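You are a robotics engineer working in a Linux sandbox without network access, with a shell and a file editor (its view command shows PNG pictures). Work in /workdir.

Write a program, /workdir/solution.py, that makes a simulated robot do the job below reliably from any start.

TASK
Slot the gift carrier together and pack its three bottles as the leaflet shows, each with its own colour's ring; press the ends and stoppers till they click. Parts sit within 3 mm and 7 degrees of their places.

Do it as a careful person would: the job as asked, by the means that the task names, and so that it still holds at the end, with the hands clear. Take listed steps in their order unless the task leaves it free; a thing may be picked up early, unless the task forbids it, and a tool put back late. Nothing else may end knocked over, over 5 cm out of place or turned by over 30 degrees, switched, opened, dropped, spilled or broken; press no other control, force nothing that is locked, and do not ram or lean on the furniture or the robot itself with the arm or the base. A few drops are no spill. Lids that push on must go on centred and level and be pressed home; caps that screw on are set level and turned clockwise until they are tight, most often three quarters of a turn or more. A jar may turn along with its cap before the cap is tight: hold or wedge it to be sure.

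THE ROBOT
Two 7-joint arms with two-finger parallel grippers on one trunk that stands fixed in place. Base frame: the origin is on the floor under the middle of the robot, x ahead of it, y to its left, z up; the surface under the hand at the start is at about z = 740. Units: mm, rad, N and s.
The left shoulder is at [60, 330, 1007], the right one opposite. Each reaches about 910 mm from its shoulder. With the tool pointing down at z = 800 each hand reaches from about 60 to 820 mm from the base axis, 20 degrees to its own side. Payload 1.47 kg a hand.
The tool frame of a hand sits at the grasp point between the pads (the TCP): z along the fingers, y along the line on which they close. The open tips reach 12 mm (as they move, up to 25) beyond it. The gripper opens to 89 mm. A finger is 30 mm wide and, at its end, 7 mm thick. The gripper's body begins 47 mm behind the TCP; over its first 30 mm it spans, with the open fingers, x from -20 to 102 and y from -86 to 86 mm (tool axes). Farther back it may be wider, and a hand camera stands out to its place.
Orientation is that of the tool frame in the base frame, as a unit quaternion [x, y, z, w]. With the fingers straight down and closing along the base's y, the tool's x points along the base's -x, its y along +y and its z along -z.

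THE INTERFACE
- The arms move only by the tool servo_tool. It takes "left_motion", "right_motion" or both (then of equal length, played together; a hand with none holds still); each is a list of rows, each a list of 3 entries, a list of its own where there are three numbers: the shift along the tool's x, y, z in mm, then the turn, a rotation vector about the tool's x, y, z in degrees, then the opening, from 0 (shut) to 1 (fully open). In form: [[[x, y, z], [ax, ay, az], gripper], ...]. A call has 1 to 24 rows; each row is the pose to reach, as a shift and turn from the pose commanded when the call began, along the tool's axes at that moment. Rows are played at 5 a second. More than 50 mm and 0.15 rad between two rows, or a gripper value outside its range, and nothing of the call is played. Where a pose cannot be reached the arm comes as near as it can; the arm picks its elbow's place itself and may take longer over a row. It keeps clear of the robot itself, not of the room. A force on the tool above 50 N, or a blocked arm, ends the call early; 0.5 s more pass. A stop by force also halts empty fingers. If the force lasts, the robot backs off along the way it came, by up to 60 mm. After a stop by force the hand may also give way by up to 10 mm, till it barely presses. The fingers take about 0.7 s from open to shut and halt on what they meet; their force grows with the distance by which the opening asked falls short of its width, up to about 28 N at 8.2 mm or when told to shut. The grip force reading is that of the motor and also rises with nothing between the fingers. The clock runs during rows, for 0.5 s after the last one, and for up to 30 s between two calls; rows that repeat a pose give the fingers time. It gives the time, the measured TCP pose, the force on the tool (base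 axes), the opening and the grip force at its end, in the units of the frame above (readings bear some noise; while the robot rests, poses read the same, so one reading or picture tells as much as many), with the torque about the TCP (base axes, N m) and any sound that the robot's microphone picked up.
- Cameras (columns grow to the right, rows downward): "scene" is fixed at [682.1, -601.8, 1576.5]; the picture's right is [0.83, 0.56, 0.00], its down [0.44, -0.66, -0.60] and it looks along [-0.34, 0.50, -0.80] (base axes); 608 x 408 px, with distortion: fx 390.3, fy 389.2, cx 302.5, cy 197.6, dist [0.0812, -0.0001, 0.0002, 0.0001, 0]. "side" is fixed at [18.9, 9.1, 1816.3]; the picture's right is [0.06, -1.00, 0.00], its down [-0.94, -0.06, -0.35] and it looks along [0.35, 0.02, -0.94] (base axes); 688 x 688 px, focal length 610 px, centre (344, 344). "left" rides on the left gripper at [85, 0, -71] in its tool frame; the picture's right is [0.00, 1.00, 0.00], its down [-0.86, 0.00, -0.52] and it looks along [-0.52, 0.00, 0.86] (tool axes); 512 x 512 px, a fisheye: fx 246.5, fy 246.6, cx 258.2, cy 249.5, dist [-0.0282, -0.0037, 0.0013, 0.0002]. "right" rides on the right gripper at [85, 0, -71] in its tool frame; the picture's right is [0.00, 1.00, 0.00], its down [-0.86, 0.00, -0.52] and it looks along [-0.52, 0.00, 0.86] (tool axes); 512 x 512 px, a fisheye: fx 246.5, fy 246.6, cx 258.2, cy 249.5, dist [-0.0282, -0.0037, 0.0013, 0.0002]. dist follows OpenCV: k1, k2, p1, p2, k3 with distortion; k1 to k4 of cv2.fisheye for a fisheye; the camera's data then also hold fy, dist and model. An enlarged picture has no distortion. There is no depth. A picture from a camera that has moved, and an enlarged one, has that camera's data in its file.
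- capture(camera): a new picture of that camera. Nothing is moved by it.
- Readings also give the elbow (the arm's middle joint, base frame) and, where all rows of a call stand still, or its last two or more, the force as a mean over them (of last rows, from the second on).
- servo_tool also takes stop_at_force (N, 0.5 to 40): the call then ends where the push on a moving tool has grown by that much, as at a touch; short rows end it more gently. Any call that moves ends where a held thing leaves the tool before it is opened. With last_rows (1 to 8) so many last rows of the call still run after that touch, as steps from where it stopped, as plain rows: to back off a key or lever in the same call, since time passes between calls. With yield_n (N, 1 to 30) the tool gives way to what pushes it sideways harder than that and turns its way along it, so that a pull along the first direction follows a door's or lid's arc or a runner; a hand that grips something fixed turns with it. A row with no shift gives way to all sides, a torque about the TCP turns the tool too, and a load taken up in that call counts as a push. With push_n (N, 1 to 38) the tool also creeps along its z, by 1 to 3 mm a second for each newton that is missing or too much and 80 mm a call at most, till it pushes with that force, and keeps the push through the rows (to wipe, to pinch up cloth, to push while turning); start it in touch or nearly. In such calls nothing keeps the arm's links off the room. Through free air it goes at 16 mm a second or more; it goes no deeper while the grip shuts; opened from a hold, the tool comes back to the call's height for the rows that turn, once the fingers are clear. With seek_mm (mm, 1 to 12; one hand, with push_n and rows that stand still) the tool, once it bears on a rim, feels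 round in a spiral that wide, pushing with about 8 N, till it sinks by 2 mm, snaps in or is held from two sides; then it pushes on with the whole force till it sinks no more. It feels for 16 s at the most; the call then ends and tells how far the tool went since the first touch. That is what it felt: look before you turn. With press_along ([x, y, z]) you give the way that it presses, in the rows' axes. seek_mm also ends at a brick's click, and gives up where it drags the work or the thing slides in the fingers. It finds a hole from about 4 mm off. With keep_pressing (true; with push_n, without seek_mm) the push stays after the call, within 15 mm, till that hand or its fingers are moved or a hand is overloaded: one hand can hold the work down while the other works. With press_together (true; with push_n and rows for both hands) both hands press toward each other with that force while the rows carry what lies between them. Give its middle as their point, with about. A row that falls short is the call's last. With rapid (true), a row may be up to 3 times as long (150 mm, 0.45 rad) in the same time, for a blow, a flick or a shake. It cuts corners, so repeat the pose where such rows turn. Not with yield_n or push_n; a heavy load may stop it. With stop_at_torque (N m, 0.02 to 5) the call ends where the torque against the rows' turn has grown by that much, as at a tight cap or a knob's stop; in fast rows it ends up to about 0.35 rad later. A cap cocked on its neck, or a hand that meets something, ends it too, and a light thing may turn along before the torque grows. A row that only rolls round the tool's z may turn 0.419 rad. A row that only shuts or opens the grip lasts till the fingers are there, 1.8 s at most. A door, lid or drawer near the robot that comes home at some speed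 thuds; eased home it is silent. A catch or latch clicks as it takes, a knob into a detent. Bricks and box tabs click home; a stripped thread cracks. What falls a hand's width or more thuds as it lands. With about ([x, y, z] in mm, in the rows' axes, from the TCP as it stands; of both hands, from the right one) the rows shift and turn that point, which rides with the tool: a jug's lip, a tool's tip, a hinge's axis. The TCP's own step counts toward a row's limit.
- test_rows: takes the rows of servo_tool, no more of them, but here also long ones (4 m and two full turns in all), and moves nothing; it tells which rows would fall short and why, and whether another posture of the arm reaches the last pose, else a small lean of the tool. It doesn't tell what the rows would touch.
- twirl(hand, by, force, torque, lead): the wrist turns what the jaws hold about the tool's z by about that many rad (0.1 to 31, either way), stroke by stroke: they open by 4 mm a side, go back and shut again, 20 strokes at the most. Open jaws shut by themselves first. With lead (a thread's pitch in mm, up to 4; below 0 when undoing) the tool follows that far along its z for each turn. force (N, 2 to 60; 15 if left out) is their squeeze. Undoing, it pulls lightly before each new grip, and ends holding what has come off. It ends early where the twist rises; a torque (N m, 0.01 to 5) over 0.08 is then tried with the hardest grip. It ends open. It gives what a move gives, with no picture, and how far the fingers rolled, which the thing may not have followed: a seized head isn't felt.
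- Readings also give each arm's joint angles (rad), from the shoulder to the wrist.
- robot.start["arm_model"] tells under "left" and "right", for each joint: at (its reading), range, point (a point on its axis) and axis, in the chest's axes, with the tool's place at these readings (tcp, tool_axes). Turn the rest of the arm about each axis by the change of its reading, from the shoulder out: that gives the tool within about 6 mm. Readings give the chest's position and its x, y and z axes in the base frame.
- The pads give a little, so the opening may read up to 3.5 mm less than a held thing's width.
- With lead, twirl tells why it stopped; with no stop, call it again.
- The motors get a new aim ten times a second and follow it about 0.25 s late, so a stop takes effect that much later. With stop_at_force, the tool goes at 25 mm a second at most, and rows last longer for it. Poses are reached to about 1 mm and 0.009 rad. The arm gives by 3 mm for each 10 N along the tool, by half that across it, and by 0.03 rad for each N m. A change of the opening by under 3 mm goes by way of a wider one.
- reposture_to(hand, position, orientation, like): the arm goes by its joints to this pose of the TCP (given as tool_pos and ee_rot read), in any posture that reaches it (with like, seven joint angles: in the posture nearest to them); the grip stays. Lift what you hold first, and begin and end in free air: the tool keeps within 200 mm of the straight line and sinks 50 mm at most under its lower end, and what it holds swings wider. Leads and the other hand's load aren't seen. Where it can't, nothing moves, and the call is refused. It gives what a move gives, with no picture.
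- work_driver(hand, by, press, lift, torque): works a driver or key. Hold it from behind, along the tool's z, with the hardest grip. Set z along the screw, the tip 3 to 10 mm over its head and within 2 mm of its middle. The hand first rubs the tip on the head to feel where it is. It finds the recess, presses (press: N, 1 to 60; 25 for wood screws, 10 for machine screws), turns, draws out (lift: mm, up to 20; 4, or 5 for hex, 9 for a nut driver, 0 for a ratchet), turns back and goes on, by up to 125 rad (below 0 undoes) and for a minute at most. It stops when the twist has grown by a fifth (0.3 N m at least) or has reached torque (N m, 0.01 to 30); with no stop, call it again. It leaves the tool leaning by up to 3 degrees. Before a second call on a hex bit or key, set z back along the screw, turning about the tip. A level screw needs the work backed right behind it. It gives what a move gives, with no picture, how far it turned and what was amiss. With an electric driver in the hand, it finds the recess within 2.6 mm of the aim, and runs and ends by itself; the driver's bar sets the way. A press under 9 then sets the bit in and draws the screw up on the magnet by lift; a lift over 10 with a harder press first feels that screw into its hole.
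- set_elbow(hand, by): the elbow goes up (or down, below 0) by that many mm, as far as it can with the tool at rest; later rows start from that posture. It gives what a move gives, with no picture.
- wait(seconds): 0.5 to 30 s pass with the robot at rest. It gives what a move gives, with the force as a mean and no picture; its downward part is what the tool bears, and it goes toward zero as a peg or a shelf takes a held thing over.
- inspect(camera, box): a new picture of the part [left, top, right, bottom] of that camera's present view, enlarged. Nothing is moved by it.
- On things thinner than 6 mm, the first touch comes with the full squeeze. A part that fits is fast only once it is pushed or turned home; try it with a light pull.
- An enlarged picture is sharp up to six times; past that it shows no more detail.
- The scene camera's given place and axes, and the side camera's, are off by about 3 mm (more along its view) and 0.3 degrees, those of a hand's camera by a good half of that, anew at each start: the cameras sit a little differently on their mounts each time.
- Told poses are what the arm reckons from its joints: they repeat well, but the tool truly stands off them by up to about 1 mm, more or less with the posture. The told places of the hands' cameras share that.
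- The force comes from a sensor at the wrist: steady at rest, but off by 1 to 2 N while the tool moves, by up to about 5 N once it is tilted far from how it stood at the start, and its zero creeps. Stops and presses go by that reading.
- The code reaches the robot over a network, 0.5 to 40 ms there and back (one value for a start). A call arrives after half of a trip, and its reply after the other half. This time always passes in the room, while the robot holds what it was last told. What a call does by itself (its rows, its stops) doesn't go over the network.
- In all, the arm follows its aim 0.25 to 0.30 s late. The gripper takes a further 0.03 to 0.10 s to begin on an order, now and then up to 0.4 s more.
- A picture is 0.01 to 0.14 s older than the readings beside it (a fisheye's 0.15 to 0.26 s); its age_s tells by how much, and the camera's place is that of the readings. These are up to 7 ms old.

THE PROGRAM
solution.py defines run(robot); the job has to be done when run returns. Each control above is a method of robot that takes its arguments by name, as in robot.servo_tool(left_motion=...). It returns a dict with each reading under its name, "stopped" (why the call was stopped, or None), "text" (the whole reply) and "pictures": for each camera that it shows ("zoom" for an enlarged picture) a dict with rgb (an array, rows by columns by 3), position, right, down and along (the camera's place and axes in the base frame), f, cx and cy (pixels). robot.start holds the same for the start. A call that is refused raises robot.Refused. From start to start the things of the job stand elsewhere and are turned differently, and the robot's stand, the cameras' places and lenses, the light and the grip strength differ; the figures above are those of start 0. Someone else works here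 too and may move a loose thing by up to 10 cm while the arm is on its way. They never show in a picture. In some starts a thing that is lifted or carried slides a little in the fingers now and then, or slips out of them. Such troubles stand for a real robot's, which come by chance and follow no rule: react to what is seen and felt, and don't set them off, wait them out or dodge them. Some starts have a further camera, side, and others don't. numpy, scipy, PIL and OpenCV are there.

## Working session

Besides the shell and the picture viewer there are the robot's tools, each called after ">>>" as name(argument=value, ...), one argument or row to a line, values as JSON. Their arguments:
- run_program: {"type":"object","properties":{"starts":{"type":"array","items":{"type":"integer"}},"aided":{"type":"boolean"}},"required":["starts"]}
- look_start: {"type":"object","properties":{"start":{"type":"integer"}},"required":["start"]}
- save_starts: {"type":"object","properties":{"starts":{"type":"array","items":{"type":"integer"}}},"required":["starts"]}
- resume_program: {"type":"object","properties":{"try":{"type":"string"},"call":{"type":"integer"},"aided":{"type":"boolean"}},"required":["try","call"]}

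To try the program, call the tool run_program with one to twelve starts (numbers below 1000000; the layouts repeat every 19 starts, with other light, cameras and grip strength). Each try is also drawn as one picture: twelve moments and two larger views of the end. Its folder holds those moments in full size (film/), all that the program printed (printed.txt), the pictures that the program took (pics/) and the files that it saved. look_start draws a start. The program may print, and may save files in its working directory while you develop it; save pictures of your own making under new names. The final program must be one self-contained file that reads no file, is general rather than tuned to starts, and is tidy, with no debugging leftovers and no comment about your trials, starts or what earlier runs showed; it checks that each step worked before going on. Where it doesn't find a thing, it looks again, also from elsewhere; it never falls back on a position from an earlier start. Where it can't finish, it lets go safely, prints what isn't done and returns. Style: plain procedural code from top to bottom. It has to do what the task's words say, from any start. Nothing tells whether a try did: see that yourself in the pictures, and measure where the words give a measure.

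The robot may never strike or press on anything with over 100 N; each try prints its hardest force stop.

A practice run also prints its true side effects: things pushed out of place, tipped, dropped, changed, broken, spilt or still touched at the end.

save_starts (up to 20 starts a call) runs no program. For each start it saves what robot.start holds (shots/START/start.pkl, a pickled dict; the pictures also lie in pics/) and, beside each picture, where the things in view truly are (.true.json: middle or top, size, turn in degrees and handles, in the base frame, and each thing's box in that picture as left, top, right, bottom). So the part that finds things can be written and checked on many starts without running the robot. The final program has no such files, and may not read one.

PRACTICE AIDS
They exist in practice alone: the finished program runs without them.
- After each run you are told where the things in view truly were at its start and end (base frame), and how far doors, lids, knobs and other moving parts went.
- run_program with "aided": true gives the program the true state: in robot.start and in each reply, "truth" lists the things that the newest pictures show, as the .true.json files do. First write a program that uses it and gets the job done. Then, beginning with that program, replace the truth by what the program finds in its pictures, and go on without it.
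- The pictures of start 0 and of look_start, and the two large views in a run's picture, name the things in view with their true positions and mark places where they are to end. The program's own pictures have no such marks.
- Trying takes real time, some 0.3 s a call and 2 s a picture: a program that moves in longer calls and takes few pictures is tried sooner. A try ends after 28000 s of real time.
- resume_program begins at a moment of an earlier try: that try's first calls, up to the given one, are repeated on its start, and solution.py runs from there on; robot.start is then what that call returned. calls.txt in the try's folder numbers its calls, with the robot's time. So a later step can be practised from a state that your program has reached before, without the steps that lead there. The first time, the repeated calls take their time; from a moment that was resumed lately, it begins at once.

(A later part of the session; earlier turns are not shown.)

```bash
cd /workdir; cat src/e_move.py; cat src/c_find.py
```

```text
# ---------------------------------------------------------------- moving
# The cell is a dict of all that is known: the robot, its last reply, the things and each hand's state.

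WIDEST = 88.8


def call(cell, control, **arguments):
    reply = getattr(cell["robot"], control)(**arguments)
    cell["reply"].update(reply)
    return reply


def tool_pose(cell, hand):
    pose = shift(*cell["reply"][hand + "_tool_pos"])
    pose[:3, :3] = Rotation.from_quat(cell["reply"][hand + "_ee_rot"]).as_matrix()
    return pose


def grip_width(cell, hand):
    return cell["reply"][hand + "_grip_width"]


def follow_hand(cell, hand):
    held = cell["held"][hand]
    if held:
        held["pose"] = tool_pose(cell, hand) @ inverse(held["grip"])


def play(cell, hand, poses, **limits):
    """Sends the poses as rows; True if the tool got to the last one."""
    opening = float(np.clip(cell["opening"][hand] / WIDEST, 0, 1))
    for first in range(0, len(poses), 24):
        back, batch = inverse(cell["aim"][hand]), poses[first:first + 24]
        rows = [[six[:3].tolist(), six[3:].tolist(), opening] for six in (untwist(back @ pose) for pose in batch)]
        reply = call(cell, "servo_tool", **{hand + "_motion": rows}, **limits)
        cell["clicked"] |= "snap" in reply["text"] or "click" in reply["text"]
        follow_hand(cell, hand)
        lag = untwist(inverse(batch[-1]) @ tool_pose(cell, hand))
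        logcall(cell, hand, rows, limits, lag)  #dev
        if reply["stopped"] or np.linalg.norm(lag[:3]) > 12 or np.linalg.norm(lag[3:]) > 4:
            cell["aim"][hand] = tool_pose(cell, hand)
            return False
        at_rest = first + 24 >= len(poses) and not limits
        cell["aim"][hand] = batch[-1] @ twist(0.25 * at_rest * lag)
    return True


def along_path(start, waypoints, stride):
    """Evenly spaced poses from the start through the waypoints."""
    corners = [start] + list(waypoints)
    steps = [untwist(inverse(first) @ second) for first, second in zip(corners, corners[1:])]
    marks = np.cumsum([0] + [max(np.linalg.norm(step[:3]) / stride, np.linalg.norm(step[3:]) / 7.5, 1e-6)
                             for step in steps])
    poses = []
    for mark in np.linspace(0, marks[-1], int(marks[-1]) + 2)[1:]:
        index = min(np.searchsorted(marks, mark), len(steps)) - 1
        poses.append(corners[index] @ twist(steps[index] * (mark - marks[index]) / (marks[index + 1] - marks[index])))
    return poses


def move(cell, hand, *waypoints, stride=25.0, rest=1, **limits):
    poses = along_path(cell["aim"][hand], waypoints, stride)
    return play(cell, hand, poses + poses[-1:] * rest, **limits)


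def set_fingers(cell, hand, opening):
    cell["opening"][hand] = opening
    play(cell, hand, [cell["aim"][hand]] * 4)


def riding_points(cell, hand):
    held = cell["held"][hand]
    if held:
        return loaded_points(held["kind"], held["grip"])
    return hand_points(round(grip_width(cell, hand) / 10) * 10.0, round(cell["opening"][hand] / 10) * 10.0)[::2]


def raise_elbow(cell, hand):
    sag = arm_joints(hand, tool_pose(cell, hand))[1][2] - cell["reply"][hand + "_elbow"][2]
    if sag > 15:
        call(cell, "set_elbow", hand=hand, by=float(sag))
        log('   elbow', hand, round(sag), cell["reply"][hand + "_elbow"])  #dev


def fly(cell, hand, goal, descend=True):
    """Takes the hand up, over everything and down to the goal; True if it got there."""
    maps = room_maps(cell)
    for _ in range(2):
        roll = OUTWARD[hand] * np.degrees(cell["reply"][hand + "_joint angles"][6])
        poses = route(maps, hand, cell["aim"][hand], goal, riding_points(cell, hand), roll)
        if not poses:
            log('   NO ROUTE', hand, goal[:3, 3])  #dev
            return False
        rise = along_path(cell["aim"][hand], poses[:1], 35.0)
        if poses[0][2, 3] > cell["aim"][hand][2, 3] + 3:
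            rise += rise[-1:]
        over = along_path(poses[0], poses[1:], 40.0)
        there = poses[-1][2, 3] < goal[2, 3] + 5
        if play(cell, hand, rise + over + [goal if there else poses[-1]] * 2):
            raise_elbow(cell, hand)
            return there or not descend or move(cell, hand, goal, rest=2)
        raise_elbow(cell, hand)
    return False


def park(cell, hand):
    aside = min(cell["table"][3] - 215, 430) if hand == "left" else -450
    if not cell["parked"][hand]:
        cell["parked"][hand] = fly(cell, hand, tool_over((340, aside, 1130), 0))


def travel(cell, hand, goal, descend=True):
    park(cell, HANDS[hand == "left"])
    cell["parked"][hand] = False
    return fly(cell, hand, goal, descend)


# ---------------------------------------------------------------- looking

MOUNT = shift(85, 0, -71.2) @ turn(y=-31.17) @ turn(z=90)
WIDE_BOX = [116, 110, 396, 390]


def view_of(cell, hand, picture):
    tool = tool_pose(cell, hand)
    view = {"rgb": picture["rgb"].astype(np.float32), "hand": hand, "tool": tool, "pose": tool @ cell["mount"][hand],
            "focal": np.array([picture["f"], picture.get("fy", picture["f"])]), "table": cell["tint"].get(hand),
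            "centre": np.array([picture["cx"], picture["cy"]]), "dist": picture.get("dist", [0, 0]),
            "model": picture.get("model"), "clear": np.ones(picture["rgb"].shape[:2], bool)}
    keepview(view, grip_width(cell, hand))  #dev
    gripper = np.delete(hand_solids(grip_width(cell, hand)), [3, 4, 5], 0)
    return mask_out(view, gripper, tool, 0.3 if hand in cell["trued"] else 2.5)


def look(cell, hand, points=None):
    """An enlarged picture from the hand's camera: of the points, or else of all before it."""
    box_ = WIDE_BOX
    if points is not None:
        lens = dict(cell["lens"][hand], pose=tool_pose(cell, hand) @ cell["mount"][hand])
        pixels = np.clip(project(lens, points), 60, 450)
        middle, half = (pixels.min(0) + pixels.max(0)) / 2, np.clip(np.ptp(pixels, axis=0).max() / 2 + 10, 45, 150)
        middle = np.clip(middle, 60 + half, 450 - half)
        box_ = [int(value) for value in (*(middle - half), *(middle + half))]
    return view_of(cell, hand, call(cell, "inspect", camera=hand, box=box_)["pictures"]["zoom"])


def around(point, radius):
    return point + radius * np.r_[np.eye(3)[:2], -np.eye(3)[:2]]


def outline_of(thing):
    return carry(thing["pose"], LOADS[thing["kind"]])


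def look_down_at(cell, x, y, heading=0.0):
    hand = "left" if y > 0 else "right"
    camera = tool_over((0, 0, 0), heading, 31)
    goal = shift(*(np.array([max(x, 390), y, 1210]) - carry(camera, MOUNT[:3, 3]))) @ camera
    while arm_joints(hand, goal)[2] < 30 and goal[0, 3] > 420:
        goal = shift(-15, 0.02 * (SHOULDER[hand][1] - y)) @ goal
    cell["opening"][hand] = WIDEST
    return [look(cell, hand)] if travel(cell, hand, goal) else []


def true_camera(cell, hand, floor):
    """Finds how the camera really sits on the hand, from pictures of the floor taken all round."""
    offset = (floor["pose"][:3, 3] - SHOULDER[hand]) * [1, 1, 0]
    spot = SHOULDER[hand] + unit(offset) * min(np.linalg.norm(offset), 600)
    maps, views, cell["opening"][hand] = room_maps(cell), [], WIDEST
    for roll in (115, 0, -115):
        high = tool_over((*spot[:2], 1060), bearing_from(hand, spot) + roll)
        low = at_height(high, max(830, height_needed(maps, hand, high, hand_points(WIDEST))))
        if travel(cell, hand, high):
            views.append(look(cell, hand, outline_of(floor)))
            if low[2, 3] < 1010 and move(cell, hand, low, stride=40.0, rest=2):
                views.append(look(cell, hand, outline_of(floor)))
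    if len(views) > 2:
        others = [thing for thing in cell["things"] if thing is not floor]
        seen = dict(floor, base=TABLE)
        measure([seen], views, others, (4, 4, 0.5, 0.1, 0.1, 1.5))
        cell["mount"][hand] = true_mount(cell["mount"][hand], views, [seen], others)
        cell["trued"].append(hand)
        log('  mount', hand, untwist(inverse(MOUNT) @ cell["mount"][hand]), at(seen), [round(v["tool"][2, 3]) for v in views])  #dev
    return views


def search_table(cell, views, only=None):
    """Finds what is missing in the views, and looks from further places while anything still is."""
    near, _, right, left = cell["table"]
    for depth, heading, columns in ((None, 0, 0), (280, 0, 4), (130, 35, 5), (420, -35, 5)):
        for y in np.linspace(left - 270, right + 190, columns):
            views += look_down_at(cell, near + depth, y, heading)
        views[:] = [dict(view, pose=view["tool"] @ cell["mount"][view["hand"]]) for view in views]
        if views:
            find_things(views, cell["table"], cell["things"], only)
        if not [lack for lack in missing_from(cell["things"]) if only in (None, lack[0])]:
            return True
    return False


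def survey(cell):
    """Learns where the table and the things are, and how the cameras sit."""
    wide = []
    for hand in HANDS:
        move(cell, hand, at_height(cell["aim"][hand], max(cell["aim"][hand][2, 3], 1060)))
    for hand in HANDS:
        fly(cell, hand, tool_over((400, OUTWARD[hand] * 215, 1105), 0, 31))
        wide.append(view_of(cell, hand, call(cell, "capture", camera=hand)["pictures"][hand]))
        cell["lens"][hand] = wide[-1]
        wide[-1]["table"] = cell["tint"][hand] = table_colour(wide[-1:])
    near, _, right, left = cell["table"] = table_extent(wide)
    log('table', cell["table"], cell["tint"])  #dev
    views = []
    columns = np.linspace(left - 290, right + 210, 4)
    for column, depth in ((0, 120), (0, 380), (1, 380), (1, 120), (3, 120), (3, 380), (2, 380), (2, 120)):
        views += look_down_at(cell, near + depth, columns[column])
    for hand in HANDS:
        own = [view for view in views + wide if view["hand"] == hand]
        cell["tint"][hand] = table_colour(own)
        for view in own:
            view["table"] = cell["tint"][hand]
    find_things(views, cell["table"], cell["things"])
    if not missing_from(cell["things"]) or search_table(cell, views, "floor"):
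        tall = [lack for lack in missing_from(cell["things"]) if lack[0] in ("end", "bottle")]
        cell["unseen"] = 965.0 if tall else 800.0
        for hand in HANDS[::-1]:
            views += true_camera(cell, hand, of_kind(cell["things"], "floor")[0])
    cell["things"], cell["unseen"] = of_kind(cell["things"], "leaflet"), 965.0
    complete = search_table(cell, views)
    cell["unseen"] = TABLE
    log('world', [(t["kind"], at(t)) for t in cell["things"] if t["kind"] not in ROUND])  #dev
    return complete


def new_cell(robot):
    cell = {"robot": robot, "reply": dict(robot.start), "things": [], "unseen": 1000.0, "clicked": False, "trued": [],
            "lens": {}, "tint": {}, "mount": dict.fromkeys(HANDS, MOUNT), "held": dict.fromkeys(HANDS),
            "opening": dict.fromkeys(HANDS, 0.0), "parked": dict.fromkeys(HANDS, False)}
    cell["aim"] = {hand: tool_pose(cell, hand) for hand in HANDS}
    cell["table"] = np.array([200.0, 890.0, -750.0, max(530.0, cell["aim"]["left"][1, 3] + 125)])
    return cell


# ---------------------------------------------------------------- finding the things

KIT = [("end", "light", 79, 100, 0), ("end", "light", 79, 52, 0), ("divider", "dark", 79, 4, 0),
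       ("divider", "dark", 79, -42, 0), ("side", "light", -76, 0, 90), ("side", "light", -121, 0, 90)]
WANTED = ([("floor", "dark", 1)] + [("bottle", colour, 1) for colour in BOTTLE_ORDER]
          + [("ring", colour, 1) for colour in BOTTLE_ORDER]
          + [("stopper", "dark", 3), ("peg", "green", 2), ("end", "light", 2), ("side", "light", 2),
             ("divider", "dark", 2), ("bar", "dark", 1)])
ROUND = ("bottle", "ring", "stopper", "peg")
LEAST_SCORE = {"floor": 2.3, "bottle": 1.85, "ring": 2.0, "stopper": 2.35, "peg": 2.0, "end": 2.1, "side": 2.3,
               "divider": 2.4, "bar": 2.3}
BAR_ON_EDGE = shift(y=6, z=8) @ turn(x=90)


def of_kind(things, kind, colour=None):
    return [thing for thing in things if thing["kind"] == kind and colour in (None, thing["colour"])]


def table_extent(views):
    """Near, far, right and left edge of the table top."""
    area, gap = (0, 1300, -1000, 1000), 5.0
    share = cv2.blur(plane_maps(views, area, TABLE, "table", gap)[0][0], (3, 3)) > 0.3
    _, labels, stats, _ = cv2.connectedComponentsWithStats(share.astype(np.uint8))
    share = np.isin(labels, 1 + np.flatnonzero(stats[1:, 4] > 0.15 * stats[1:, 4].max()))
    xs, ys = np.flatnonzero(share.sum(1) > 30), np.flatnonzero(share.sum(0) > 30)
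    return np.array([area[0] + gap * xs[0], area[0] + gap * xs[-1], area[2] + gap * ys[0], area[2] + gap * ys[-1]])


def ground_under(things, point):
    for tray_ in of_kind(things, "parts tray") + of_kind(things, "bottle tray"):
        if (np.abs(carry(inverse(tray_["pose"]), point)[:2]) < [146, 127]).all():
            return TRAY_FLOOR
    return TABLE


def stand_on_ground(thing, things):
    thing["pose"] = standing(*thing["pose"][:2, 3], ground_under(things, thing["pose"][:3, 3]), yaw_of(thing["pose"]))


def find_leaflet(views, area):
    for score, pose in search(views, "leaflet", "paper", area, [TABLE], np.arange(-40, 41, 2), 1):
        leaflet = new_thing("leaflet", "paper", pose @ shift(-20) @ LEAFLET_LEAN)
        if score + measure([leaflet], views, [], (6, 6, 2, 0.5, 1, 2)) > 1.1:
            return [leaflet]
    return []


def find_trays(views, area, things):
    """Both trays, and the plates that stand in the holders of one of them."""
    places = search(views, "parts tray", "grey", area, [TABLE], np.arange(-30, 31, 2), 12)
    trials = []
    for score, pose in places:
        group = [new_thing("parts tray", "grey", pose)]
        group += [new_thing(kind, colour, pose @ standing(x, y, 6, yaw)) for kind, colour, x, y, yaw in KIT]
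        if score > 0.55 and all(np.abs(pose - trial[1][0]["pose"])[:2, 3].max() > 12 for trial in trials):
            trials.append((measure(group, views, things + group, (8, 8, 0.5, 0.1, 0.1, 2)), group))
    found = []
    if trials and max(trial[0] for trial in trials) > 0.3:
        group = max(trials, key=lambda trial: trial[0])[1]
        found = group[:1] + [plate_ for plate_ in group[1:]
                             if measure([plate_], views, things + group, (1, 1, 0.5, 0.2, 0.2, 0.5)) > 0.3]
    for score, pose in places:
        if score > 0.6 and all(np.abs(pose - tray_["pose"])[:2, 3].max() > 230 for tray_ in found[:1]):
            found.append(new_thing("bottle tray", "grey", pose))
            measure(found[-1:], views, things + found, (5, 3, 0.5, 0.1, 0.1, 1))
            break
    return found


def overlaps(thing, other):
    points = carry(thing["pose"], SHAPES[thing["kind"]]["edges"][:, :3])
    points = carry(inverse(other["pose"]), points + 0.3 * (middle_of(thing)[0] - points))
    solids = SHAPES[other["kind"]]["solids"]
    offsets = np.abs(points[:, None] - solids[:, :3])
    offsets[..., 0] = np.where(solids[:, 6] > 0, np.hypot(offsets[..., 0], offsets[..., 1]), offsets[..., 0])
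    return (offsets < solids[:, 3:6]).all(2).any(1).mean() > 0.25


def find_kind(views, kind, colour, area, things, count):
    """Up to that many things of the kind that are not yet among the things, the plainest first."""
    yaws = [0] if kind in ROUND else np.arange(0, 180, {"floor": 3, "end": 6, "divider": 5}.get(kind, 2))
    bases = {"bar": [TABLE + 2, TABLE + 14], "floor": [TABLE]}.get(kind, [TABLE + 3])
    solid = [other for other in things if "tray" not in other["kind"]]
    trials = []
    for score, pose in search(views, kind, colour, area, bases, yaws, count + (2 if kind in ROUND else 6)):
        for lie in [np.eye(4)] + [BAR_ON_EDGE] * (kind == "bar"):
            thing = new_thing(kind, colour, pose @ lie)
            if kind == "bar":
                met = measure([thing], views, things, (3, 3, 5, 1, 1.5, 1.5), pose)
            else:
                stand_on_ground(thing, things)
                met = measure([thing], views, things, (3, 3, 1.5, 0.1, 0.1, 0.1 if kind in ROUND else 2))
            trials.append((score + 2 * met + colour_share(thing, views, things), thing))
    found = []
    for score, thing in sorted(trials, key=lambda trial: -trial[0]):
        if score > LEAST_SCORE[kind] and not any(overlaps(thing, other) for other in solid + found):
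            found.append(thing)
    log('  find', colour, kind, np.array(sorted(-t[0] for t in trials)[:count + 3]) * -1, [at(t) for t in found[:count]])  #dev
    return found[:count]


def missing_from(things):
    return [(kind, colour, count - len(of_kind(things, kind, colour))) for kind, colour, count in WANTED
            if len(of_kind(things, kind, colour)) < count]


def find_things(views, table, things, only=None):
    """Adds to the things what they lack and the views show."""
    area = table + [4, -80, 10, -10]
    if not of_kind(things, "leaflet"):
        things += find_leaflet(views, area)
    for leaflet in of_kind(things, "leaflet"):
        views = [mask_out(view, SHAPES["leaflet"]["solids"], leaflet["pose"], 0) for view in views]
    if not only and not of_kind(things, "parts tray") + of_kind(things, "bottle tray"):
        things += find_trays(views, area, things)
    for kind, colour, count in missing_from(things):
        if only in (None, kind):
            things += find_kind(views, kind, colour, area, things, count)
```

```bash
cd /workdir; cat src/a_shapes.py
```

```text
"""Slots the gift carrier together and packs it in the leaflet's order.

Poses are 4 x 4 matrices in the base frame; lengths are in mm, angles in degrees.
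A thing is a dict with its kind, colour, pose and state. Its frame lies at the middle
of its underside, with x along its length and z up.
"""
from functools import lru_cache
from itertools import product

import cv2
import numpy as np
from numpy.linalg import inv as inverse
from scipy import fft
from scipy.ndimage import gaussian_filter
from scipy.spatial.transform import Rotation

TABLE = 740.0
TRAY_FLOOR = 746.0
UP = np.array([0.0, 0.0, 1.0])
HANDS = ("left", "right")
SHOULDER = {"left": np.array([60.0, 330.0, 1007.0]), "right": np.array([60.0, -330.0, 1007.0])}
OUTWARD = {"left": 1.0, "right": -1.0}
BOTTLE_ORDER = ("red", "yellow", "blue")


# ---------------------------------------------------------------- poses

def shift(x=0.0, y=0.0, z=0.0):
    pose = np.eye(4)
    pose[:3, 3] = x, y, z
    return pose


def turn(x=0.0, y=0.0, z=0.0):
    pose = np.eye(4)
    pose[:3, :3] = Rotation.from_rotvec(np.radians([x, y, z])).as_matrix()
    return pose


def twist(six):
    return shift(*six[:3]) @ turn(*six[3:])


def untwist(pose):
    return np.r_[pose[:3, 3], Rotation.from_matrix(pose[:3, :3]).as_rotvec(degrees=True)]


def carry(pose, points):
    return np.asarray(points, float) @ pose[:3, :3].T + pose[:3, 3]


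def standing(x, y, z, yaw=0.0):
    return shift(x, y, z) @ turn(z=yaw)


def yaw_of(pose):
    return np.degrees(np.arctan2(pose[1, 0], pose[0, 0]))


def wrap(angle, period=360.0):
    return (angle + period / 2) % period - period / 2


def unit(vectors):
    return vectors / (np.linalg.norm(vectors, axis=-1, keepdims=True) + 1e-12)


def spaced(low, high, gap):
    return np.linspace(low, high, int(np.ceil(abs(high - low) / gap)) + 1)


# ---------------------------------------------------------------- shapes
# An edge sample is a row: point, tangent, the normals of its two faces, and 1 where the
# surface has the thing's own colour. A solid is a row: middle, half sizes, 1 if round.

def box(x0, x1, y0, y1, z0, z1):
    return [(x0 + x1) / 2, (y0 + y1) / 2, (z0 + z1) / 2, abs(x1 - x0) / 2, abs(y1 - y0) / 2, abs(z1 - z0) / 2, 0]


def post(radius, z0, z1, x=0.0, y=0.0):
    return [x, y, (z0 + z1) / 2, radius, radius, (z1 - z0) / 2, 1]


def line_edge(start, stop, first, second, gap):
    start, stop = np.array(start, float), np.array(stop, float)
    count = max(1, round(np.linalg.norm(stop - start) / gap))
    return [np.r_[start + (stop - start) * (i + 0.5) / count, unit(stop - start), first, second, 1]
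            for i in range(count)]


def prism_edges(outlines, low, high, gap):
    """Edges of outlines in the xy plane drawn out along z; holes run clockwise."""
    rows = []
    for outline in outlines:
        corners = np.array(outline, float)
        runs = unit(np.roll(corners, -1, 0) - corners)
        normals = np.c_[runs[:, 1], -runs[:, 0], np.zeros(len(runs))]
        for i, corner in enumerate(corners):
            following = corners[(i + 1) % len(corners)]
            rows += line_edge([*corner, high], [*following, high], UP, normals[i], gap)
            rows += line_edge([*corner, low], [*following, low], -UP, normals[i], gap)
            if normals[i] @ normals[i - 1] < 0.8:
                rows += line_edge([*corner, low], [*corner, high], normals[i], normals[i - 1], gap)
    return np.array(rows)


def mirrored(half):
    return half + [(-x, y) for x, y in half[::-1]]


def oblong(x, y, half_x, half_y):
    return [(x + half_x, y - half_y), (x + half_x, y + half_y), (x - half_x, y + half_y), (x - half_x, y - half_y)]


def round_hole(x, radius):
    return [(x + radius * np.cos(a), -radius * np.sin(a)) for a in np.arange(12) * np.pi / 6]


def plate(outlines, thickness, blocks):
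    """An upright plate: outlines and blocks (x0, x1, z0, z1) are given in its xz plane."""
    edges = prism_edges(outlines, -thickness / 2, thickness / 2, 3.0)
    edges[:, :12] = (edges[:, :12].reshape(-1, 3) @ turn(x=90)[:3, :3].T).reshape(-1, 12)
    solids = [box(x0, x1, -thickness / 2, thickness / 2, z0, z1) for x0, x1, z0, z1 in blocks]
    return {"edges": edges, "solids": np.array(solids), "barrels": [], "patches": edges[:, :3] * [1, 0.4, 1]}


def slab(outlines, height, solids, gap=3.0):
    edges = prism_edges(outlines, 0.0, height, gap)
    return {"edges": edges, "solids": np.array(solids), "barrels": [],
            "patches": edges[edges[:, 2] == height, :3] * [0.97, 0.6, 1]}


def lathe(profile, solids, gap):
    """A round thing; the profile lists radius, height, and 1 where the next stretch has the own colour."""
    rows, barrels, patches = [], [], []
    runs = unit(np.diff(np.array(profile, float)[:, :2], axis=0))
    for i in range(1, len(profile) - 1):
        radius, height, own = profile[i]
        count = max(16, round(2 * np.pi * radius / gap))
        for angle in np.arange(count) * 2 * np.pi / count:
            out = np.array([np.cos(angle), np.sin(angle), 0.0])
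            normals = [run[1] * out - run[0] * UP for run in runs[i - 1:i + 1]]
            rows.append(np.r_[radius * out + height * UP, np.cross(UP, out), normals[0], normals[1],
                              own * profile[i - 1][2]])
            if own:
                patches.append((radius + profile[i + 1][0]) / 2 * out + (height + profile[i + 1][1]) / 2 * UP)
        if profile[i + 1][0] == radius and profile[i + 1][1] > height:
            barrels += [(radius, z, own) for z in spaced(height, profile[i + 1][1], gap)[1:-1]]
    return {"edges": np.array(rows), "solids": np.array(solids), "barrels": barrels, "patches": np.array(patches)}


def tray(fittings):
    walls = [box(-148, 148, -129, 129, 0, 6), box(143, 148, -129, 129, 0, 47), box(-148, -143, -129, 129, 0, 12),
             box(-148, 148, 124, 129, 0, 12), box(-148, 148, -129, -124, 0, 12)]
    return slab([oblong(0, 0, 148, 129)], 10.0, walls + fittings, 6.0)


SHAPES = {
    "floor": slab([oblong(0, 0, 112, 46), oblong(94.5, 0, 5, 22.5)[::-1], oblong(-94.5, 0, 5, 22.5)[::-1]], 16.0,
                  [box(-112, 112, -46, 46, 0, 16)]),
    "end": plate([mirrored([(22, 0), (22, 11), (46, 11), (46, 64.5), (42, 68.5), (36.5, 68.5), (34.5, 64.5),
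                            (34.5, 43.5), (27.5, 43.5), (27.5, 64.5), (25.5, 68.5), (22, 68.5), (22, 205),
                            (13, 214)]), oblong(0, 193, 8.5, 6.7)[::-1]], 9.0,
                 [(-22, 22, 0, 186.3), (-46, 46, 11, 43.5), (34.5, 46, 11, 67), (-46, -34.5, 11, 67),
                  (-27.5, 27.5, 11, 67), (8.5, 22, 186, 207), (-22, -8.5, 186, 207), (-15, 15, 199.7, 214)]),
    "side": plate([mirrored([(87.5, 0), (89.5, 4), (89.5, 25), (99.5, 25), (99.5, 4), (101.5, 0), (112, 0),
                             (112, 46), (108, 50), (36.85, 50), (34.85, 46), (34.85, 30), (27.65, 30),
                             (27.65, 46), (25.65, 50)])], 6.0,
                  [(-89.5, 89.5, 0, 30), (99.5, 112, 0, 47), (-112, -99.5, 0, 47), (34.85, 109, 25, 50),
                   (-109, -34.85, 25, 50), (-27.65, 27.65, 25, 50)]),
    "divider": plate([mirrored([(25.5, 0), (27.5, 4), (27.5, 20), (34.5, 20), (34.5, 4), (36.5, 0), (44, 0),
                                (44, 48), (40, 52)])], 6.0,
                     [(-27.5, 27.5, 0, 20), (34.5, 44, 0, 20), (-44, -34.5, 0, 20), (-44, 44, 20, 49),
                      (-41, 41, 20, 52)]),
    "bar": slab([mirrored([(116, -8), (120, -6), (120, 6), (116, 8)]), round_hole(106.6, 3.5),
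                 round_hole(-106.6, 3.5)], 12.0, [box(-119, 119, -8, 8, 0, 12)]),
    "bar on edge": slab([oblong(0, 0, 120, 6)], 16.0, [box(-119, 119, -6, 6, 0, 16)]),
    "bottle": lathe([(0, 0, 0), (27, 2, 0), (27, 13, 1), (27, 65, 0), (27, 71, 1), (27, 94, 0), (12.5, 112, 0),
                     (13, 122, 1), (13, 136, 0), (13, 149.5, 0), (0, 150, 0)],
                    [post(27, 0, 96), post(19, 96, 105), post(13, 96, 150)], 3.0),
    "ring": lathe([(15, 0, 0), (23, 0, 0), (23, 12, 0), (21.2, 12, 1), (16.8, 12, 0), (15, 12, 0), (15, 0, 0)],
                  [post(23, 0, 12)], 2.0),
    "stopper": lathe([(0, 0, 0), (8.8, 2, 0), (8.8, 12, 1), (14, 12, 1), (14, 23.5, 1), (11.8, 26, 1), (0, 26, 1)],
                     [post(8.8, 0, 12), post(14, 12, 24.5)], 1.5),
    "peg": lathe([(0, 0, 0), (3, 1, 0), (3, 18, 1), (6.5, 18, 1), (6.5, 32.5, 1), (5, 34, 1), (0, 34, 1)],
                 [post(3, 0, 18), post(6.5, 18, 33)], 1.2),
    "parts tray": tray([post(7.5, 6, 18, x, -102) for x in (55, 105)]
                       + [box(-36, -8, y - 5, y + 5, 6, 26) for y in (-71, 71)]
                       + [box(x - 8, x + 8, -60, 60, 6, 18) for x in (-76, -121)]
                       + [box(49, 109, y - 9, y + 9, 6, 16) for y in (100, 52, 4, -42)]),
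    "bottle tray": tray([post(13, 6, 16, -95, y) for y in (-80, 0, 80)]),
    "leaflet": slab([oblong(148.5, 0, 148.5, 210)], 2.0, [box(0, 297, -210, 210, -1, 2)], 10.0),
}
LEAFLET_LEAN = turn(y=-59)


def finger_reach(width):
    return np.sqrt(55.0 ** 2 - (width / 2 - 9) ** 2) - 30


def hand_solids(width):
    """The gripper and its camera as boxes in the tool frame."""
    tip, pad, knuckle = finger_reach(width), width / 2, 52.5 + 0.4 * width
    solids = [box(-23, 23, -52, 52, -47, -80), box(-29, 29, -52, 52, -80, -110), box(-35, 35, -52, 52, -110, -145),
              box(-56, -30, -17, 17, -82, -120), box(72, 105, -24, 24, -66, -110), box(30, 100, -16, 16, -105, -135)]
    for side in (1, -1):
        solids += [box(-15.5, 15.5, side * pad, side * (pad + 7), tip - 10, tip),
                   box(-15.5, 15.5, side * pad, side * (pad + 14), tip - 39, tip - 10)]
        for part in (0.2, 0.5, 0.8):
            outer = pad + 14 + (knuckle - pad - 14) * (part + 0.2)
            low = tip - 31 + (-9 - tip) * (part - 0.15) / 0.65
            solids.append(box(-18, 18, side * pad, side * outer, -70, low))
    return np.array(solids)


def surface_points(solids, gap):
    points = []
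    for solid in solids:
        grid = np.stack(np.meshgrid(*[spaced(-half, half, gap) for half in solid[3:6]]), -1).reshape(-1, 3)
        grid = grid[(np.abs(grid) > solid[3:6] - 1e-6).any(1)]
        if solid[6]:
            grid[:, :2] = unit(grid[:, :2]) * np.abs(grid[:, :2]).max(1, keepdims=True)
        points.append(grid + solid[:3])
    return np.concatenate(points)


def new_thing(kind, colour, pose):
    return {"kind": kind, "colour": colour, "pose": pose, "state": "loose", "seat": np.eye(4)}


def name_of(thing):
    return f"{thing['colour']} {thing['kind']}" if thing["kind"] in ("bottle", "ring") else thing["kind"]


def middle_of(thing):
    solids = SHAPES[thing["kind"]]["solids"]
    low, high = (solids[:, :3] - solids[:, 3:6]).min(0), (solids[:, :3] + solids[:, 3:6]).max(0)
    return carry(thing["pose"], (low + high) / 2), np.linalg.norm(high - low) / 2


# ---------------------------------------------------------------- cameras

def project(view, points):
    x, y, z = ((points - view["pose"][:3, 3]) @ view["pose"][:3, :3]).T
    k = view["dist"]
    if view["model"] == "fisheye":
        radius = np.hypot(x, y) + 1e-9
        angle = np.arctan2(radius, z)
        scale = angle * np.polyval([k[3], k[2], k[1], k[0], 1], angle ** 2) / radius
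        scale = np.where(angle < 1.0, scale, 1e3)
    else:
        depth = np.maximum(z, 1e-3)
        square = np.minimum((x * x + y * y) / depth ** 2, 2.0)
        scale = (1 + k[0] * square + k[1] * square ** 2) / depth
    return np.c_[x * scale, y * scale] * view["focal"] + view["centre"]


def in_picture(view, pixels, border=3):
    rows, columns = view["rgb"].shape[:2]
    return ((pixels >= border) & (pixels <= [columns - 1 - border, rows - 1 - border])).all(-1)


def hidden_by(solids, pose, eye, points, grow):
    """Which of the points the solids hide from the eye."""
    back = inverse(pose)
    starts = carry(back, points)
    rays = carry(back, eye) - starts
    rays[np.abs(rays) < 1e-6] = 1e-6
    offsets = starts[:, None] - solids[:, :3]
    halves = np.maximum(solids[:, 3:6] + grow, 0.1)
    near, far = (-halves - offsets) / rays[:, None], (halves - offsets) / rays[:, None]
    enter, leave = np.minimum(near, far).max(2), np.maximum(near, far).min(2)
    if solids[:, 6].any():
        flat = (rays[:, :2] ** 2).sum(1)[:, None]
        closest = -(offsets[..., :2] * rays[:, None, :2]).sum(2) / flat
        square = closest ** 2 - ((offsets[..., :2] ** 2).sum(2) - halves[:, 0] ** 2) / flat
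        span = np.where(solids[:, 6] > 0, np.sign(square) * np.sqrt(np.abs(square)), np.inf)
        enter, leave = np.maximum(enter, closest - span), np.minimum(leave, closest + span)
    return ((enter < leave) & (leave > 0) & (enter < 1)).any(1)


def clear_at(view, pixels):
    spots = np.clip(np.round(pixels).astype(int), 0, np.array(view["clear"].shape[::-1]) - 1)
    return in_picture(view, pixels) & view["clear"][spots[..., 1], spots[..., 0]]


def rows_in_sight(rows, thing, view, others):
    """Those rows whose first three columns are a point of the thing that the view shows."""
    rows, eye = rows[clear_at(view, project(view, rows[:, :3]))], view["pose"][:3, 3]
    middle, size = middle_of(thing)
    for other in [other for other in others if other is not thing] + [thing] * (thing["kind"] != "ring"):
        centre, radius = middle_of(other)
        along = np.clip((centre - middle) @ (eye - middle) / ((eye - middle) @ (eye - middle)), 0, 1)
        if len(rows) and np.linalg.norm(middle + along * (eye - middle) - centre) < size + radius:
            grow = -0.8 if other is thing else 0.6
            rows = rows[~hidden_by(SHAPES[other["kind"]]["solids"], other["pose"], eye, rows[:, :3], grow)]
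    return rows


def edge_samples(thing, view, others):
    """The thing's edges that the view shows: points, tangents, and where its outline has it inside."""
    shape, pose, eye = SHAPES[thing["kind"]], thing["pose"], view["pose"][:3, 3]
    edges, local_eye = shape["edges"], carry(inverse(pose), view["pose"][:3, 3])
    sight = unit(local_eye - edges[:, :3])
    facing = np.c_[(sight * edges[:, 6:9]).sum(1), (sight * edges[:, 9:12]).sum(1)]
    inward = np.where(facing.min(1, keepdims=True) < 0.03, -unit(edges[:, 6:9] + edges[:, 9:12]), 0.0)
    rows = np.c_[edges[:, :6], inward, edges[:, 12]][facing.max(1) > 0.03]
    bearing, distance = np.arctan2(local_eye[1], local_eye[0]), np.hypot(*local_eye[:2])
    for radius, height, own in shape["barrels"]:
        if distance > 1.3 * radius:
            for angle in bearing + np.array([1, -1]) * np.arccos(radius / distance):
                out = np.array([np.cos(angle), np.sin(angle), 0.0])
                rows = np.vstack([rows, np.r_[radius * out + height * UP, UP, -out, own]])
    rows = np.c_[carry(pose, rows[:, :3]), rows[:, 3:6] @ pose[:3, :3].T, rows[:, 6:9] @ pose[:3, :3].T, rows[:, 9]]
    rows = rows[np.abs((unit(eye - rows[:, :3]) * rows[:, 3:6]).sum(1)) < 0.97]
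    return rows_in_sight(rows, thing, view, others)
```

```bash
cd /workdir; cat src/b_vision.py; cat dev/t11.py; cat dev/t8.py
```

```text
# ---------------------------------------------------------------- colours
# A colour is a range of log(red / green), log(blue / green) and log brightness, each
# counted from the table's as the same camera sees it.

COLOURS = {
    "table": ((-0.09, 0.07), (-0.07, 0.09), (-0.9, 0.6)),
    "grey": ((0.04, 0.22), (-0.22, -0.02), (-1.5, -0.15)),
    "paper": ((0.06, 0.26), (-0.3, -0.06), (-0.1, 0.9)),
    "dark": ((0.25, 0.8), (-0.6, -0.1), (-2.2, 0.2)),
    "light": ((0.15, 0.6), (-0.9, -0.3), (-1.2, 0.7)),
    "green": ((-3.0, -0.15), (-3.0, -0.22), (-1.1, 0.6)),
    "glass": ((-2.0, 0.18), (-3.0, -0.3), (-3.0, -0.5)),
    "red": ((0.68, 5.0), (-1.0, 0.3), (-3.0, 0.5)),
    "yellow": ((0.1, 0.65), (-5.0, -0.78), (-1.8, 0.6)),
    "blue": ((-2.0, 0.45), (0.16, 5.0), (-3.0, 0.3)),
}


def table_colour(views):
    logs = np.log(np.concatenate([view["rgb"][::4, ::4].reshape(-1, 3) for view in views]) + 4.0)
    logs = logs[(logs.mean(1) > 4.1) & (logs[:, 2] - logs[:, 0] < 0.7) & (logs[:, 2] - logs[:, 1] < 0.35)]
    blueness = logs[:, 2] - logs[:, 0]
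    low, high = np.percentile(blueness, [80, 96])
    return np.median(logs[(blueness >= low) & (blueness <= high)], 0)


def likeness(view, rgb, colour):
    logs = np.log(rgb + np.float32(4)) - view["table"].astype(np.float32)
    marks = (logs[..., 0] - logs[..., 1], logs[..., 2] - logs[..., 1], logs.mean(-1))
    margins = [np.minimum(mark - low, high - mark) / soft
               for mark, (low, high), soft in zip(marks, COLOURS[colour], (0.08, 0.08, 0.3))]
    return np.clip(np.minimum.reduce(margins) + 0.5, 0, 1)


def colours_at(view, pixels):
    pixels = pixels.astype(np.float32)
    return cv2.remap(view["rgb"], pixels[..., 0], pixels[..., 1], cv2.INTER_LINEAR, borderMode=cv2.BORDER_REPLICATE)


def colour_share(thing, views, others):
    """How much of the thing has its own colour in the views."""
    shares = []
    for view in views:
        points = rows_in_sight(carry(thing["pose"], SHAPES[thing["kind"]]["patches"]), thing, view, others)
        if len(points):
            shares += list(likeness(view, colours_at(view, project(view, points)[None]), thing["colour"])[0])
    return float(np.mean(shares)) if shares else 0.0


def mask_out(view, solids, pose, grow):
    """Marks what the solids hide as not to be looked at."""
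    mask = view["clear"].astype(np.uint8)
    for solid in solids + grow * np.array([0, 0, 0, 1, 1, 1, 0]):
        points = carry(pose, surface_points([solid], max(4.0, solid[3:6].max() / 6)))
        points = points[unit(points - view["pose"][:3, 3]) @ view["pose"][:3, 2] > 0.55]
        if len(points) > 2:
            hull = cv2.convexHull(np.round(project(view, points)).astype(np.int32))
            cv2.fillConvexPoly(mask, hull, 0)
            cv2.polylines(mask, [hull], True, 0, 3)
    return dict(view, clear=mask > 0)


# ---------------------------------------------------------------- searching
# Pictures are laid on level planes. Where they agree on a colour and an outline, a thing's
# cross-section is there. A section: height, half length, half width (0: round), hole, colour.

GRID = 2.0
SECTIONS = {
    "floor": [(16, 112, 46, 0, None)],
    "bar": [(12, 120, 8, 0, None)],
    "end": [(212, 15, 4.5, 0, None), (150, 22, 4.5, 0, None), (40, 46, 4.5, 0, None)],
    "side": [(50, 110, 3, 0, None)],
    "divider": [(52, 42, 3, 0, None)],
    "bottle": [(40, 27, 0, 0, None), (86, 27, 0, 0, None), (150, 13, 0, 0, "glass")],
    "ring": [(12, 21.5, 0, 16.5, None)],
    "stopper": [(23, 14, 0, 0, None)],
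    "peg": [(31, 6.5, 0, 0, None)],
    "parts tray": [(10, 148, 129, 0, None)],
    "bottle tray": [(10, 148, 129, 0, None)],
    "leaflet": [(0, 20, 210, 0, None)],
}


def plane_points(area, height, gap):
    xs, ys = np.arange(area[0], area[1], gap), np.arange(area[2], area[3], gap)
    return np.stack(np.meshgrid(xs, ys, [height], indexing="ij"), -1)[:, :, 0]


def plane_maps(views, area, height, colour, gap=GRID):
    """How much of the colour lies on the plane, and its edges by twice their direction."""
    points = plane_points(area, height, gap)
    sums, weights = np.zeros((3,) + points.shape[:2], np.float32), np.zeros(points.shape[:2], np.float32)
    for view in views:
        pixels = project(view, points.reshape(-1, 3)).reshape(*points.shape[:2], 2)
        clear = cv2.erode(clear_at(view, pixels).astype(np.uint8), np.ones((3, 3)))
        if not clear.any():
            continue
        rgb = colours_at(view, np.clip(pixels, -9, 999))
        logs = np.log(rgb + np.float32(20))
        along, across = cv2.Sobel(logs, -1, 0, 1) / 8, cv2.Sobel(logs, -1, 1, 0) / 8
        strength = (along ** 2 + across ** 2).sum(2) + 0.004
        weight = clear * ((view["focal"][0] / np.linalg.norm(points - view["pose"][:3, 3], axis=2)) ** 2)
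        sums += weight * np.array([likeness(view, rgb, colour), (along ** 2 - across ** 2).sum(2) / strength,
                                   2 * (along * across).sum(2) / strength])
        weights += weight
    return sums / (weights + 0.15), weights


def section_stencil(section, yaw):
    _, half_x, half_y, hole, _ = section
    margin = 5 + min(half_x, half_y or half_x) / 5
    count = int((np.hypot(half_x, half_y) + margin) / GRID) + 2
    east, north = np.meshgrid(*[np.arange(-count, count + 1) * GRID] * 2, indexing="ij")
    cos, sin = np.cos(np.radians(yaw)), np.sin(np.radians(yaw))
    x, y = east * cos + north * sin, north * cos - east * sin
    outside = np.maximum(abs(x) - half_x, abs(y) - half_y) if half_y else np.hypot(x, y) - half_x
    if hole:
        outside = np.maximum(outside, hole - np.hypot(x, y))
    counts = ~((x > 0.8 * half_x) & (half_y > 5 * half_x))
    inner = np.clip(0.3 - outside / GRID, 0, 1) * (outside > -3 * margin)
    outer = (outside > 1) * (outside < margin + 1) * counts
    rim = np.exp(-(outside / 1.6) ** 2) * counts
    direction = 2 * np.arctan2(*np.gradient(outside)[::-1])
    return np.array([inner / inner.sum() - outer / outer.sum(), 0.7 * rim * np.cos(direction) / rim.sum(),
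                     0.7 * rim * np.sin(direction) / rim.sum()], np.float32)


def search(views, kind, colour, area, bases, yaws, count):
    """The likeliest poses of such a thing with its middle in the area, best first."""
    sections = SECTIONS[kind]
    pad = section_stencil(max(sections, key=lambda section: section[1]), 0).shape[1] // 2
    wide = np.array(area) + pad * GRID * np.array([-1, 1, -1, 1])
    layers = [[plane_maps(views, wide, base + section[0], section[4] or colour)[0] for section in sections]
              for base in bases]
    rows, columns = layers[0][0].shape[1:]
    size = fft.next_fast_len(rows, True), fft.next_fast_len(columns, True)
    layers = fft.rfft2(np.array(layers), size)
    best, chosen = np.full((rows - 2 * pad, columns - 2 * pad), -9.0), np.zeros((rows - 2 * pad, columns - 2 * pad, 2))
    for yaw in yaws:
        stencils = [section_stencil(section, yaw) for section in sections]
        stencils = [np.pad(stencil, [(0, 0)] + [(pad - stencil.shape[1] // 2, 0)] * 2) for stencil in stencils]
        spectra = np.conj([fft.rfft2(stencil, size) for stencil in stencils])
        for base, layer in zip(bases, layers):
            scores = fft.irfft2((layer * spectra).sum((0, 1)), size)[:best.shape[0], :best.shape[1]] / len(sections)
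            chosen[scores > best] = base, yaw
            best = np.maximum(best, scores)
    peaks = np.argwhere(best >= cv2.dilate(best, np.ones((9, 9))))
    peaks = peaks[np.argsort(-best[tuple(peaks.T)])[:count]]
    return [(best[i, j], standing(area[0] + i * GRID, area[2] + j * GRID, *chosen[i, j])) for i, j in peaks]


# ---------------------------------------------------------------- measuring

def edge_clues(thing, view, others, frame, reach):
    """For each edge sample, up to three picture edges near it.

    Gives their offsets in mm, their strengths, and how the sample's own offset changes with a
    twist of the thing about the frame and with a twist of the camera.
    """
    rows = edge_samples(thing, view, others)
    if len(rows) == 0:
        return np.zeros((0, 3)), np.zeros((0, 3)), np.zeros((0, 12))
    points = rows[:, :3]
    pixels = project(view, points)
    slopes = np.stack([project(view, points + 0.1 * axis) - pixels for axis in np.eye(3)], 2) * 10
    along = unit(np.einsum("nij,nj->ni", slopes, rows[:, 3:6]))
    across = along[:, ::-1] * [1, -1]
    facing = np.einsum("ni,nij->nj", across, slopes)
    scale = np.linalg.norm(facing, axis=1)
    facing /= scale[:, None]
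    stride = np.clip(scale / 3, 1, 2.5)[:, None]
    half = int(np.clip(reach * np.median(scale / stride[:, 0]) + 3, 5, 45))
    steps = np.arange(-half, half + 1) * stride
    line = pixels[:, None] + steps[..., None] * across[:, None]
    rgb = np.mean([colours_at(view, line + along[:, None] * stride[..., None] * aside) for aside in (-2, -1, 0, 1, 2)], 0)
    change = np.linalg.norm(rgb[:, 2:] - rgb[:, :-2], axis=2)
    contrast = change / (np.minimum(rgb[:, 2:], rgb[:, :-2]).mean(2) + 50)
    strength = contrast ** 2 / (contrast ** 2 + 0.12 ** 2)
    inward = np.sign((facing * rows[:, 6:9]).sum(1))[:, None]
    own = likeness(view, rgb, thing["colour"])
    inside = np.where(inward > 0, np.roll(own, -2, 1), np.roll(own, 2, 1))[:, 1:-1]
    strength *= np.where(inward == 0, 0.7, 1 - 0.6 * rows[:, 9:] * (1 - inside))
    before, middle, after = change[:, :-2], change[:, 1:-1], change[:, 2:]
    strength = strength[:, 1:-1] * (middle >= before) * (middle > after) * clear_at(view, line[:, 2:-2])
    offsets = steps[:, 2:-2] + stride * np.clip(0.5 * (after - before) / (2 * middle - before - after + 1e-6), -1, 1)
    offsets /= scale[:, None]
    order = np.argsort(-strength * np.exp(-0.5 * (offsets / reach) ** 2), 1)[:, :3]
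    columns = []
    for pose, sign in ((frame, 1), (view["pose"], -1)):
        normals = facing @ pose[:3, :3]
        columns += [sign * normals, sign * np.radians(np.cross(carry(inverse(pose), points), normals))]
    return np.take_along_axis(offsets, order, 1), np.take_along_axis(strength, order, 1), np.hstack(columns)


def all_clues(group, views, others, frame, reach):
    clues = [edge_clues(thing, view, others, frame, reach) for thing in group for view in views]
    return [np.concatenate(part) for part in zip(*clues)]


def weigh_clues(offsets, strengths, expected, blur):
    """The weight of each sample, and the offset that its picture edges speak for."""
    nearness = strengths * np.exp(-0.5 * ((offsets - expected[:, None]) / blur) ** 2)
    total = nearness.sum(1)
    return total / (total + 0.25), (nearness * offsets).sum(1) / (total + 1e-9)


def measure(group, views, others, spread, frame=None):
    """Moves the group as one onto its edges in the views; gives the share of edges that are met.

    The spread says how far off the group may be, along and about the axes of the frame.
    """
    spread = np.array(spread, float)
    start = frame = group[0]["pose"] if frame is None else frame
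    size = max(np.linalg.norm(middle_of(thing)[0] - frame[:3, 3]) + middle_of(thing)[1] for thing in group)
    reach = 2 * np.hypot(spread[:3].max(), 0.7 * size * np.radians(spread[3:].max())) + 1.5
    draws = np.random.default_rng(0).normal(size=(1200, 6)) * np.linspace(0, 1.3, 1200)[:, None]
    weights = np.zeros(0)
    for stage, (reach, blurs) in enumerate([(reach, (1.5, 1.0, 0.8)), (3.0, (0.8, 0.6, 0.5, 0.45, 0.45))]):
        offsets, strengths, slopes = all_clues(group, views, others, frame, reach)
        if len(offsets) < 8:
            return 0.0
        slopes, done, steps = slopes[:, :6], untwist(inverse(start) @ frame), np.zeros((1, 6))
        if stage == 0:
            few = slice(None, None, len(offsets) // 400 + 1)
            misses = offsets[few] - (draws * spread @ slopes[few].T)[..., None]
            scores = (strengths[few] / (1 + (misses / (0.8 + reach / 10)) ** 2)).max(2).mean(1)
            steps = (draws * spread)[np.argsort(0.002 * (draws ** 2).sum(1) - scores)[:8]]
        results = []
        for step in steps:
            for blur in blurs:
                weights, aims = weigh_clues(offsets, strengths, slopes @ step, blur)
                weighted = slopes.T * weights * min(1.0, 300 / len(weights))
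                step = np.linalg.solve(weighted @ slopes + np.diag(spread ** -2.0), weighted @ aims - done / spread ** 2)
            results.append((weights.mean() - 0.002 * ((step / spread) ** 2).sum(), step))
        moved = frame @ twist(max(results, key=lambda result: result[0])[1])
        for thing in group:
            thing["pose"] = moved @ inverse(frame) @ thing["pose"]
        frame = moved
    return float(weights.mean() / 0.75)


LIES_FLAT = (3.0, 3.0, 0.4, 0.08, 0.08, 2.0)
MOUNT_SPREAD = np.array([2.0, 2.0, 3.0, 0.2, 0.2, 0.2])


def true_mount(mount, views, things, others):
    """The camera's place on the hand that makes views from all round agree about the things."""
    start = mount
    for blur in (3.0, 2.0, 1.3, 0.8, 0.6, 0.5, 0.45):
        matrix, vector = np.diag(MOUNT_SPREAD ** -2.0), -untwist(inverse(start) @ mount) / MOUNT_SPREAD ** 2
        seen, parts = [dict(view, pose=view["tool"] @ mount) for view in views], []
        for thing in things:
            offsets, strengths, slopes = all_clues([thing], seen, others, thing["pose"], 2 * blur + 1.5)
            weights, aims = weigh_clues(offsets, strengths, np.zeros(len(offsets)), blur)
            weighted = slopes.T * weights * min(1.0, 1200 / (len(weights) + 1))
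            normal, pull = weighted @ slopes, weighted @ aims
            pull[2] -= (thing["pose"][2, 3] - thing["base"]) / LIES_FLAT[2] ** 2
            own = np.linalg.inv(normal[:6, :6] + np.diag(np.array(LIES_FLAT) ** -2.0))
            matrix += normal[6:, 6:] - normal[6:, :6] @ own @ normal[:6, 6:]
            vector += pull[6:] - normal[6:, :6] @ own @ pull[:6]
            parts.append((own @ pull[:6], own @ normal[:6, 6:]))
        step = np.linalg.solve(matrix, vector)
        mount = mount @ twist(step)
        for thing, (alone, coupling) in zip(things, parts):
            thing["pose"] = thing["pose"] @ twist((alone - coupling @ step) * [1, 1, 1, 0, 0, 1])
    return mount
import sys; sys.path.insert(0,'/workdir/dev')
from t8 import *
import dv
def at(t): return t['pose'][:3,3].round()
def lg(*a): print('  ',*a,flush=True)
dv.log=lg; dv.at=at; dv.T0=time.time()
def pick(c,t,p): c['held'][p['hand']]=t; return True
def put_down(c,h,seat): t=c['held'][h]; t['pose']=seat; c['held'][h]=None; return True
def find_again(c,t): t.update(kind='bar',pose=standing(*t['pose'][:2,3],740,yaw_of(t['pose'])))
def drag(c,t,way): lg('DRAG',t['kind'],way); t['pose']=shift(*way)@t['pose']; return True
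def bring(c,h,p,seat,gate): t=c['held'][h]; t.update(pose=p['seat'],state='set',seat=seat); c['held'][h]=None; return True
dv.pick=pick; dv.put_down=put_down; dv.find_again=find_again; dv.drag=drag; dv.bring_and_fit=bring; dv.search_table=lambda *a:0
for i in map(int,sys.argv[1:]):
    c=world(i); c['held']={}; t0=time.time(); print('layout',i); dv.log=lg
    for _ in range(8):
        if not make_room(c): break
    dv.log=lambda *a: None if a[0]=='STEP' and a[-2]<12 else lg(*a)
    for s in carrier_steps():
        if not install(c,*s): print('FAIL',s[:2]); break
    print('  ',round(time.time()-t0))
import sys; sys.path.insert(0,'/workdir/dev')
from dv import *
def world(i):
    tb,W=pickle.load(open(f'v/w{i}.pkl','rb')); T=tthings(truth(i))
    W=[t for t in W if t['kind'] in('leaflet','parts tray','bottle tray','stopper')]+[t for t in T if t['kind']!='stopper']
    for t in W:
        if t['kind']=='stopper': stand_on_ground(t,W)
        if t['kind']=='floor' and t['pose'][1,0]<0: t['pose']=t['pose']@turn(z=180)
    return dict(things=W,table=tb,unseen=TABLE)
if __name__=='__main__':
 for i in map(int,sys.argv[1:]):
    c=world(i); W=c['things']; o=[]; t0=time.time(); F=of_kind(W,'floor')[0]
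    bar=of_kind(W,'bar')[0]
    if i in(0,1,3,7,18,8): bar['state']='held'
    for k,col,seat in carrier_steps():
        pl=place_on_carrier(W,k,seat); C=[t for t in of_kind(W,k,col) if t['state']=='loose']
        if not C: bar['pose']=pl['pose']; bar['state']='set'; m=room_maps(c,[bar]); b=min((best_place(m,h,k,grip_pose(k,a,t),pl)[0]+TILTS[t],h[0],t) for h in HANDS for a in(-117,117) for t in TILTS); o.append(f'(bar {b[0]:.0f}{b[1]}{b[2]})'); continue
        P=[(plan_move(c,t,pl),t) for t in C]; G=[p for p in P if p[0]]
        if G: p,t=min(G,key=lambda a:a[0]['cost']); o.append(f"{k[:3]}{p['cost']:.0f}{p['hand'][0]}"+(f"/{p['tilt']}" if p['tilt'] else '')+(f"a{p['along']}" if p['along'] else '')+(f"d{p['drop']:.0f}" if k=='ring' and p['drop']>5 else ''))
        else:
            t=C[0]; m=room_maps(c,[t]); m2=room_maps(c,[t]+pl.get('beside',[]))
            pk=''.join(h[0] for h in HANDS if min(best_pick(m,h,t,grip_pose(k,a,tl))[0] for a in GRIPS[k][2] for tl in TILTS)<99)
            pu=''.join(h[0] for h in HANDS if min(best_place(m2,h,k,grip_pose(k,a,tl),pl)[0] for a in GRIPS[k][2] for tl in TILTS)<99)
            o.append(f'**{k.upper()}[{pk}>{pu}]')
        t['pose']=pl['pose']; t['state']='set'
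    print(i,f"{time.time()-t0:.0f}s ({F['pose'][0,3]:.0f},{F['pose'][1,3]:.0f},{yaw_of(F['pose']):.0f})",*o,flush=True)
```

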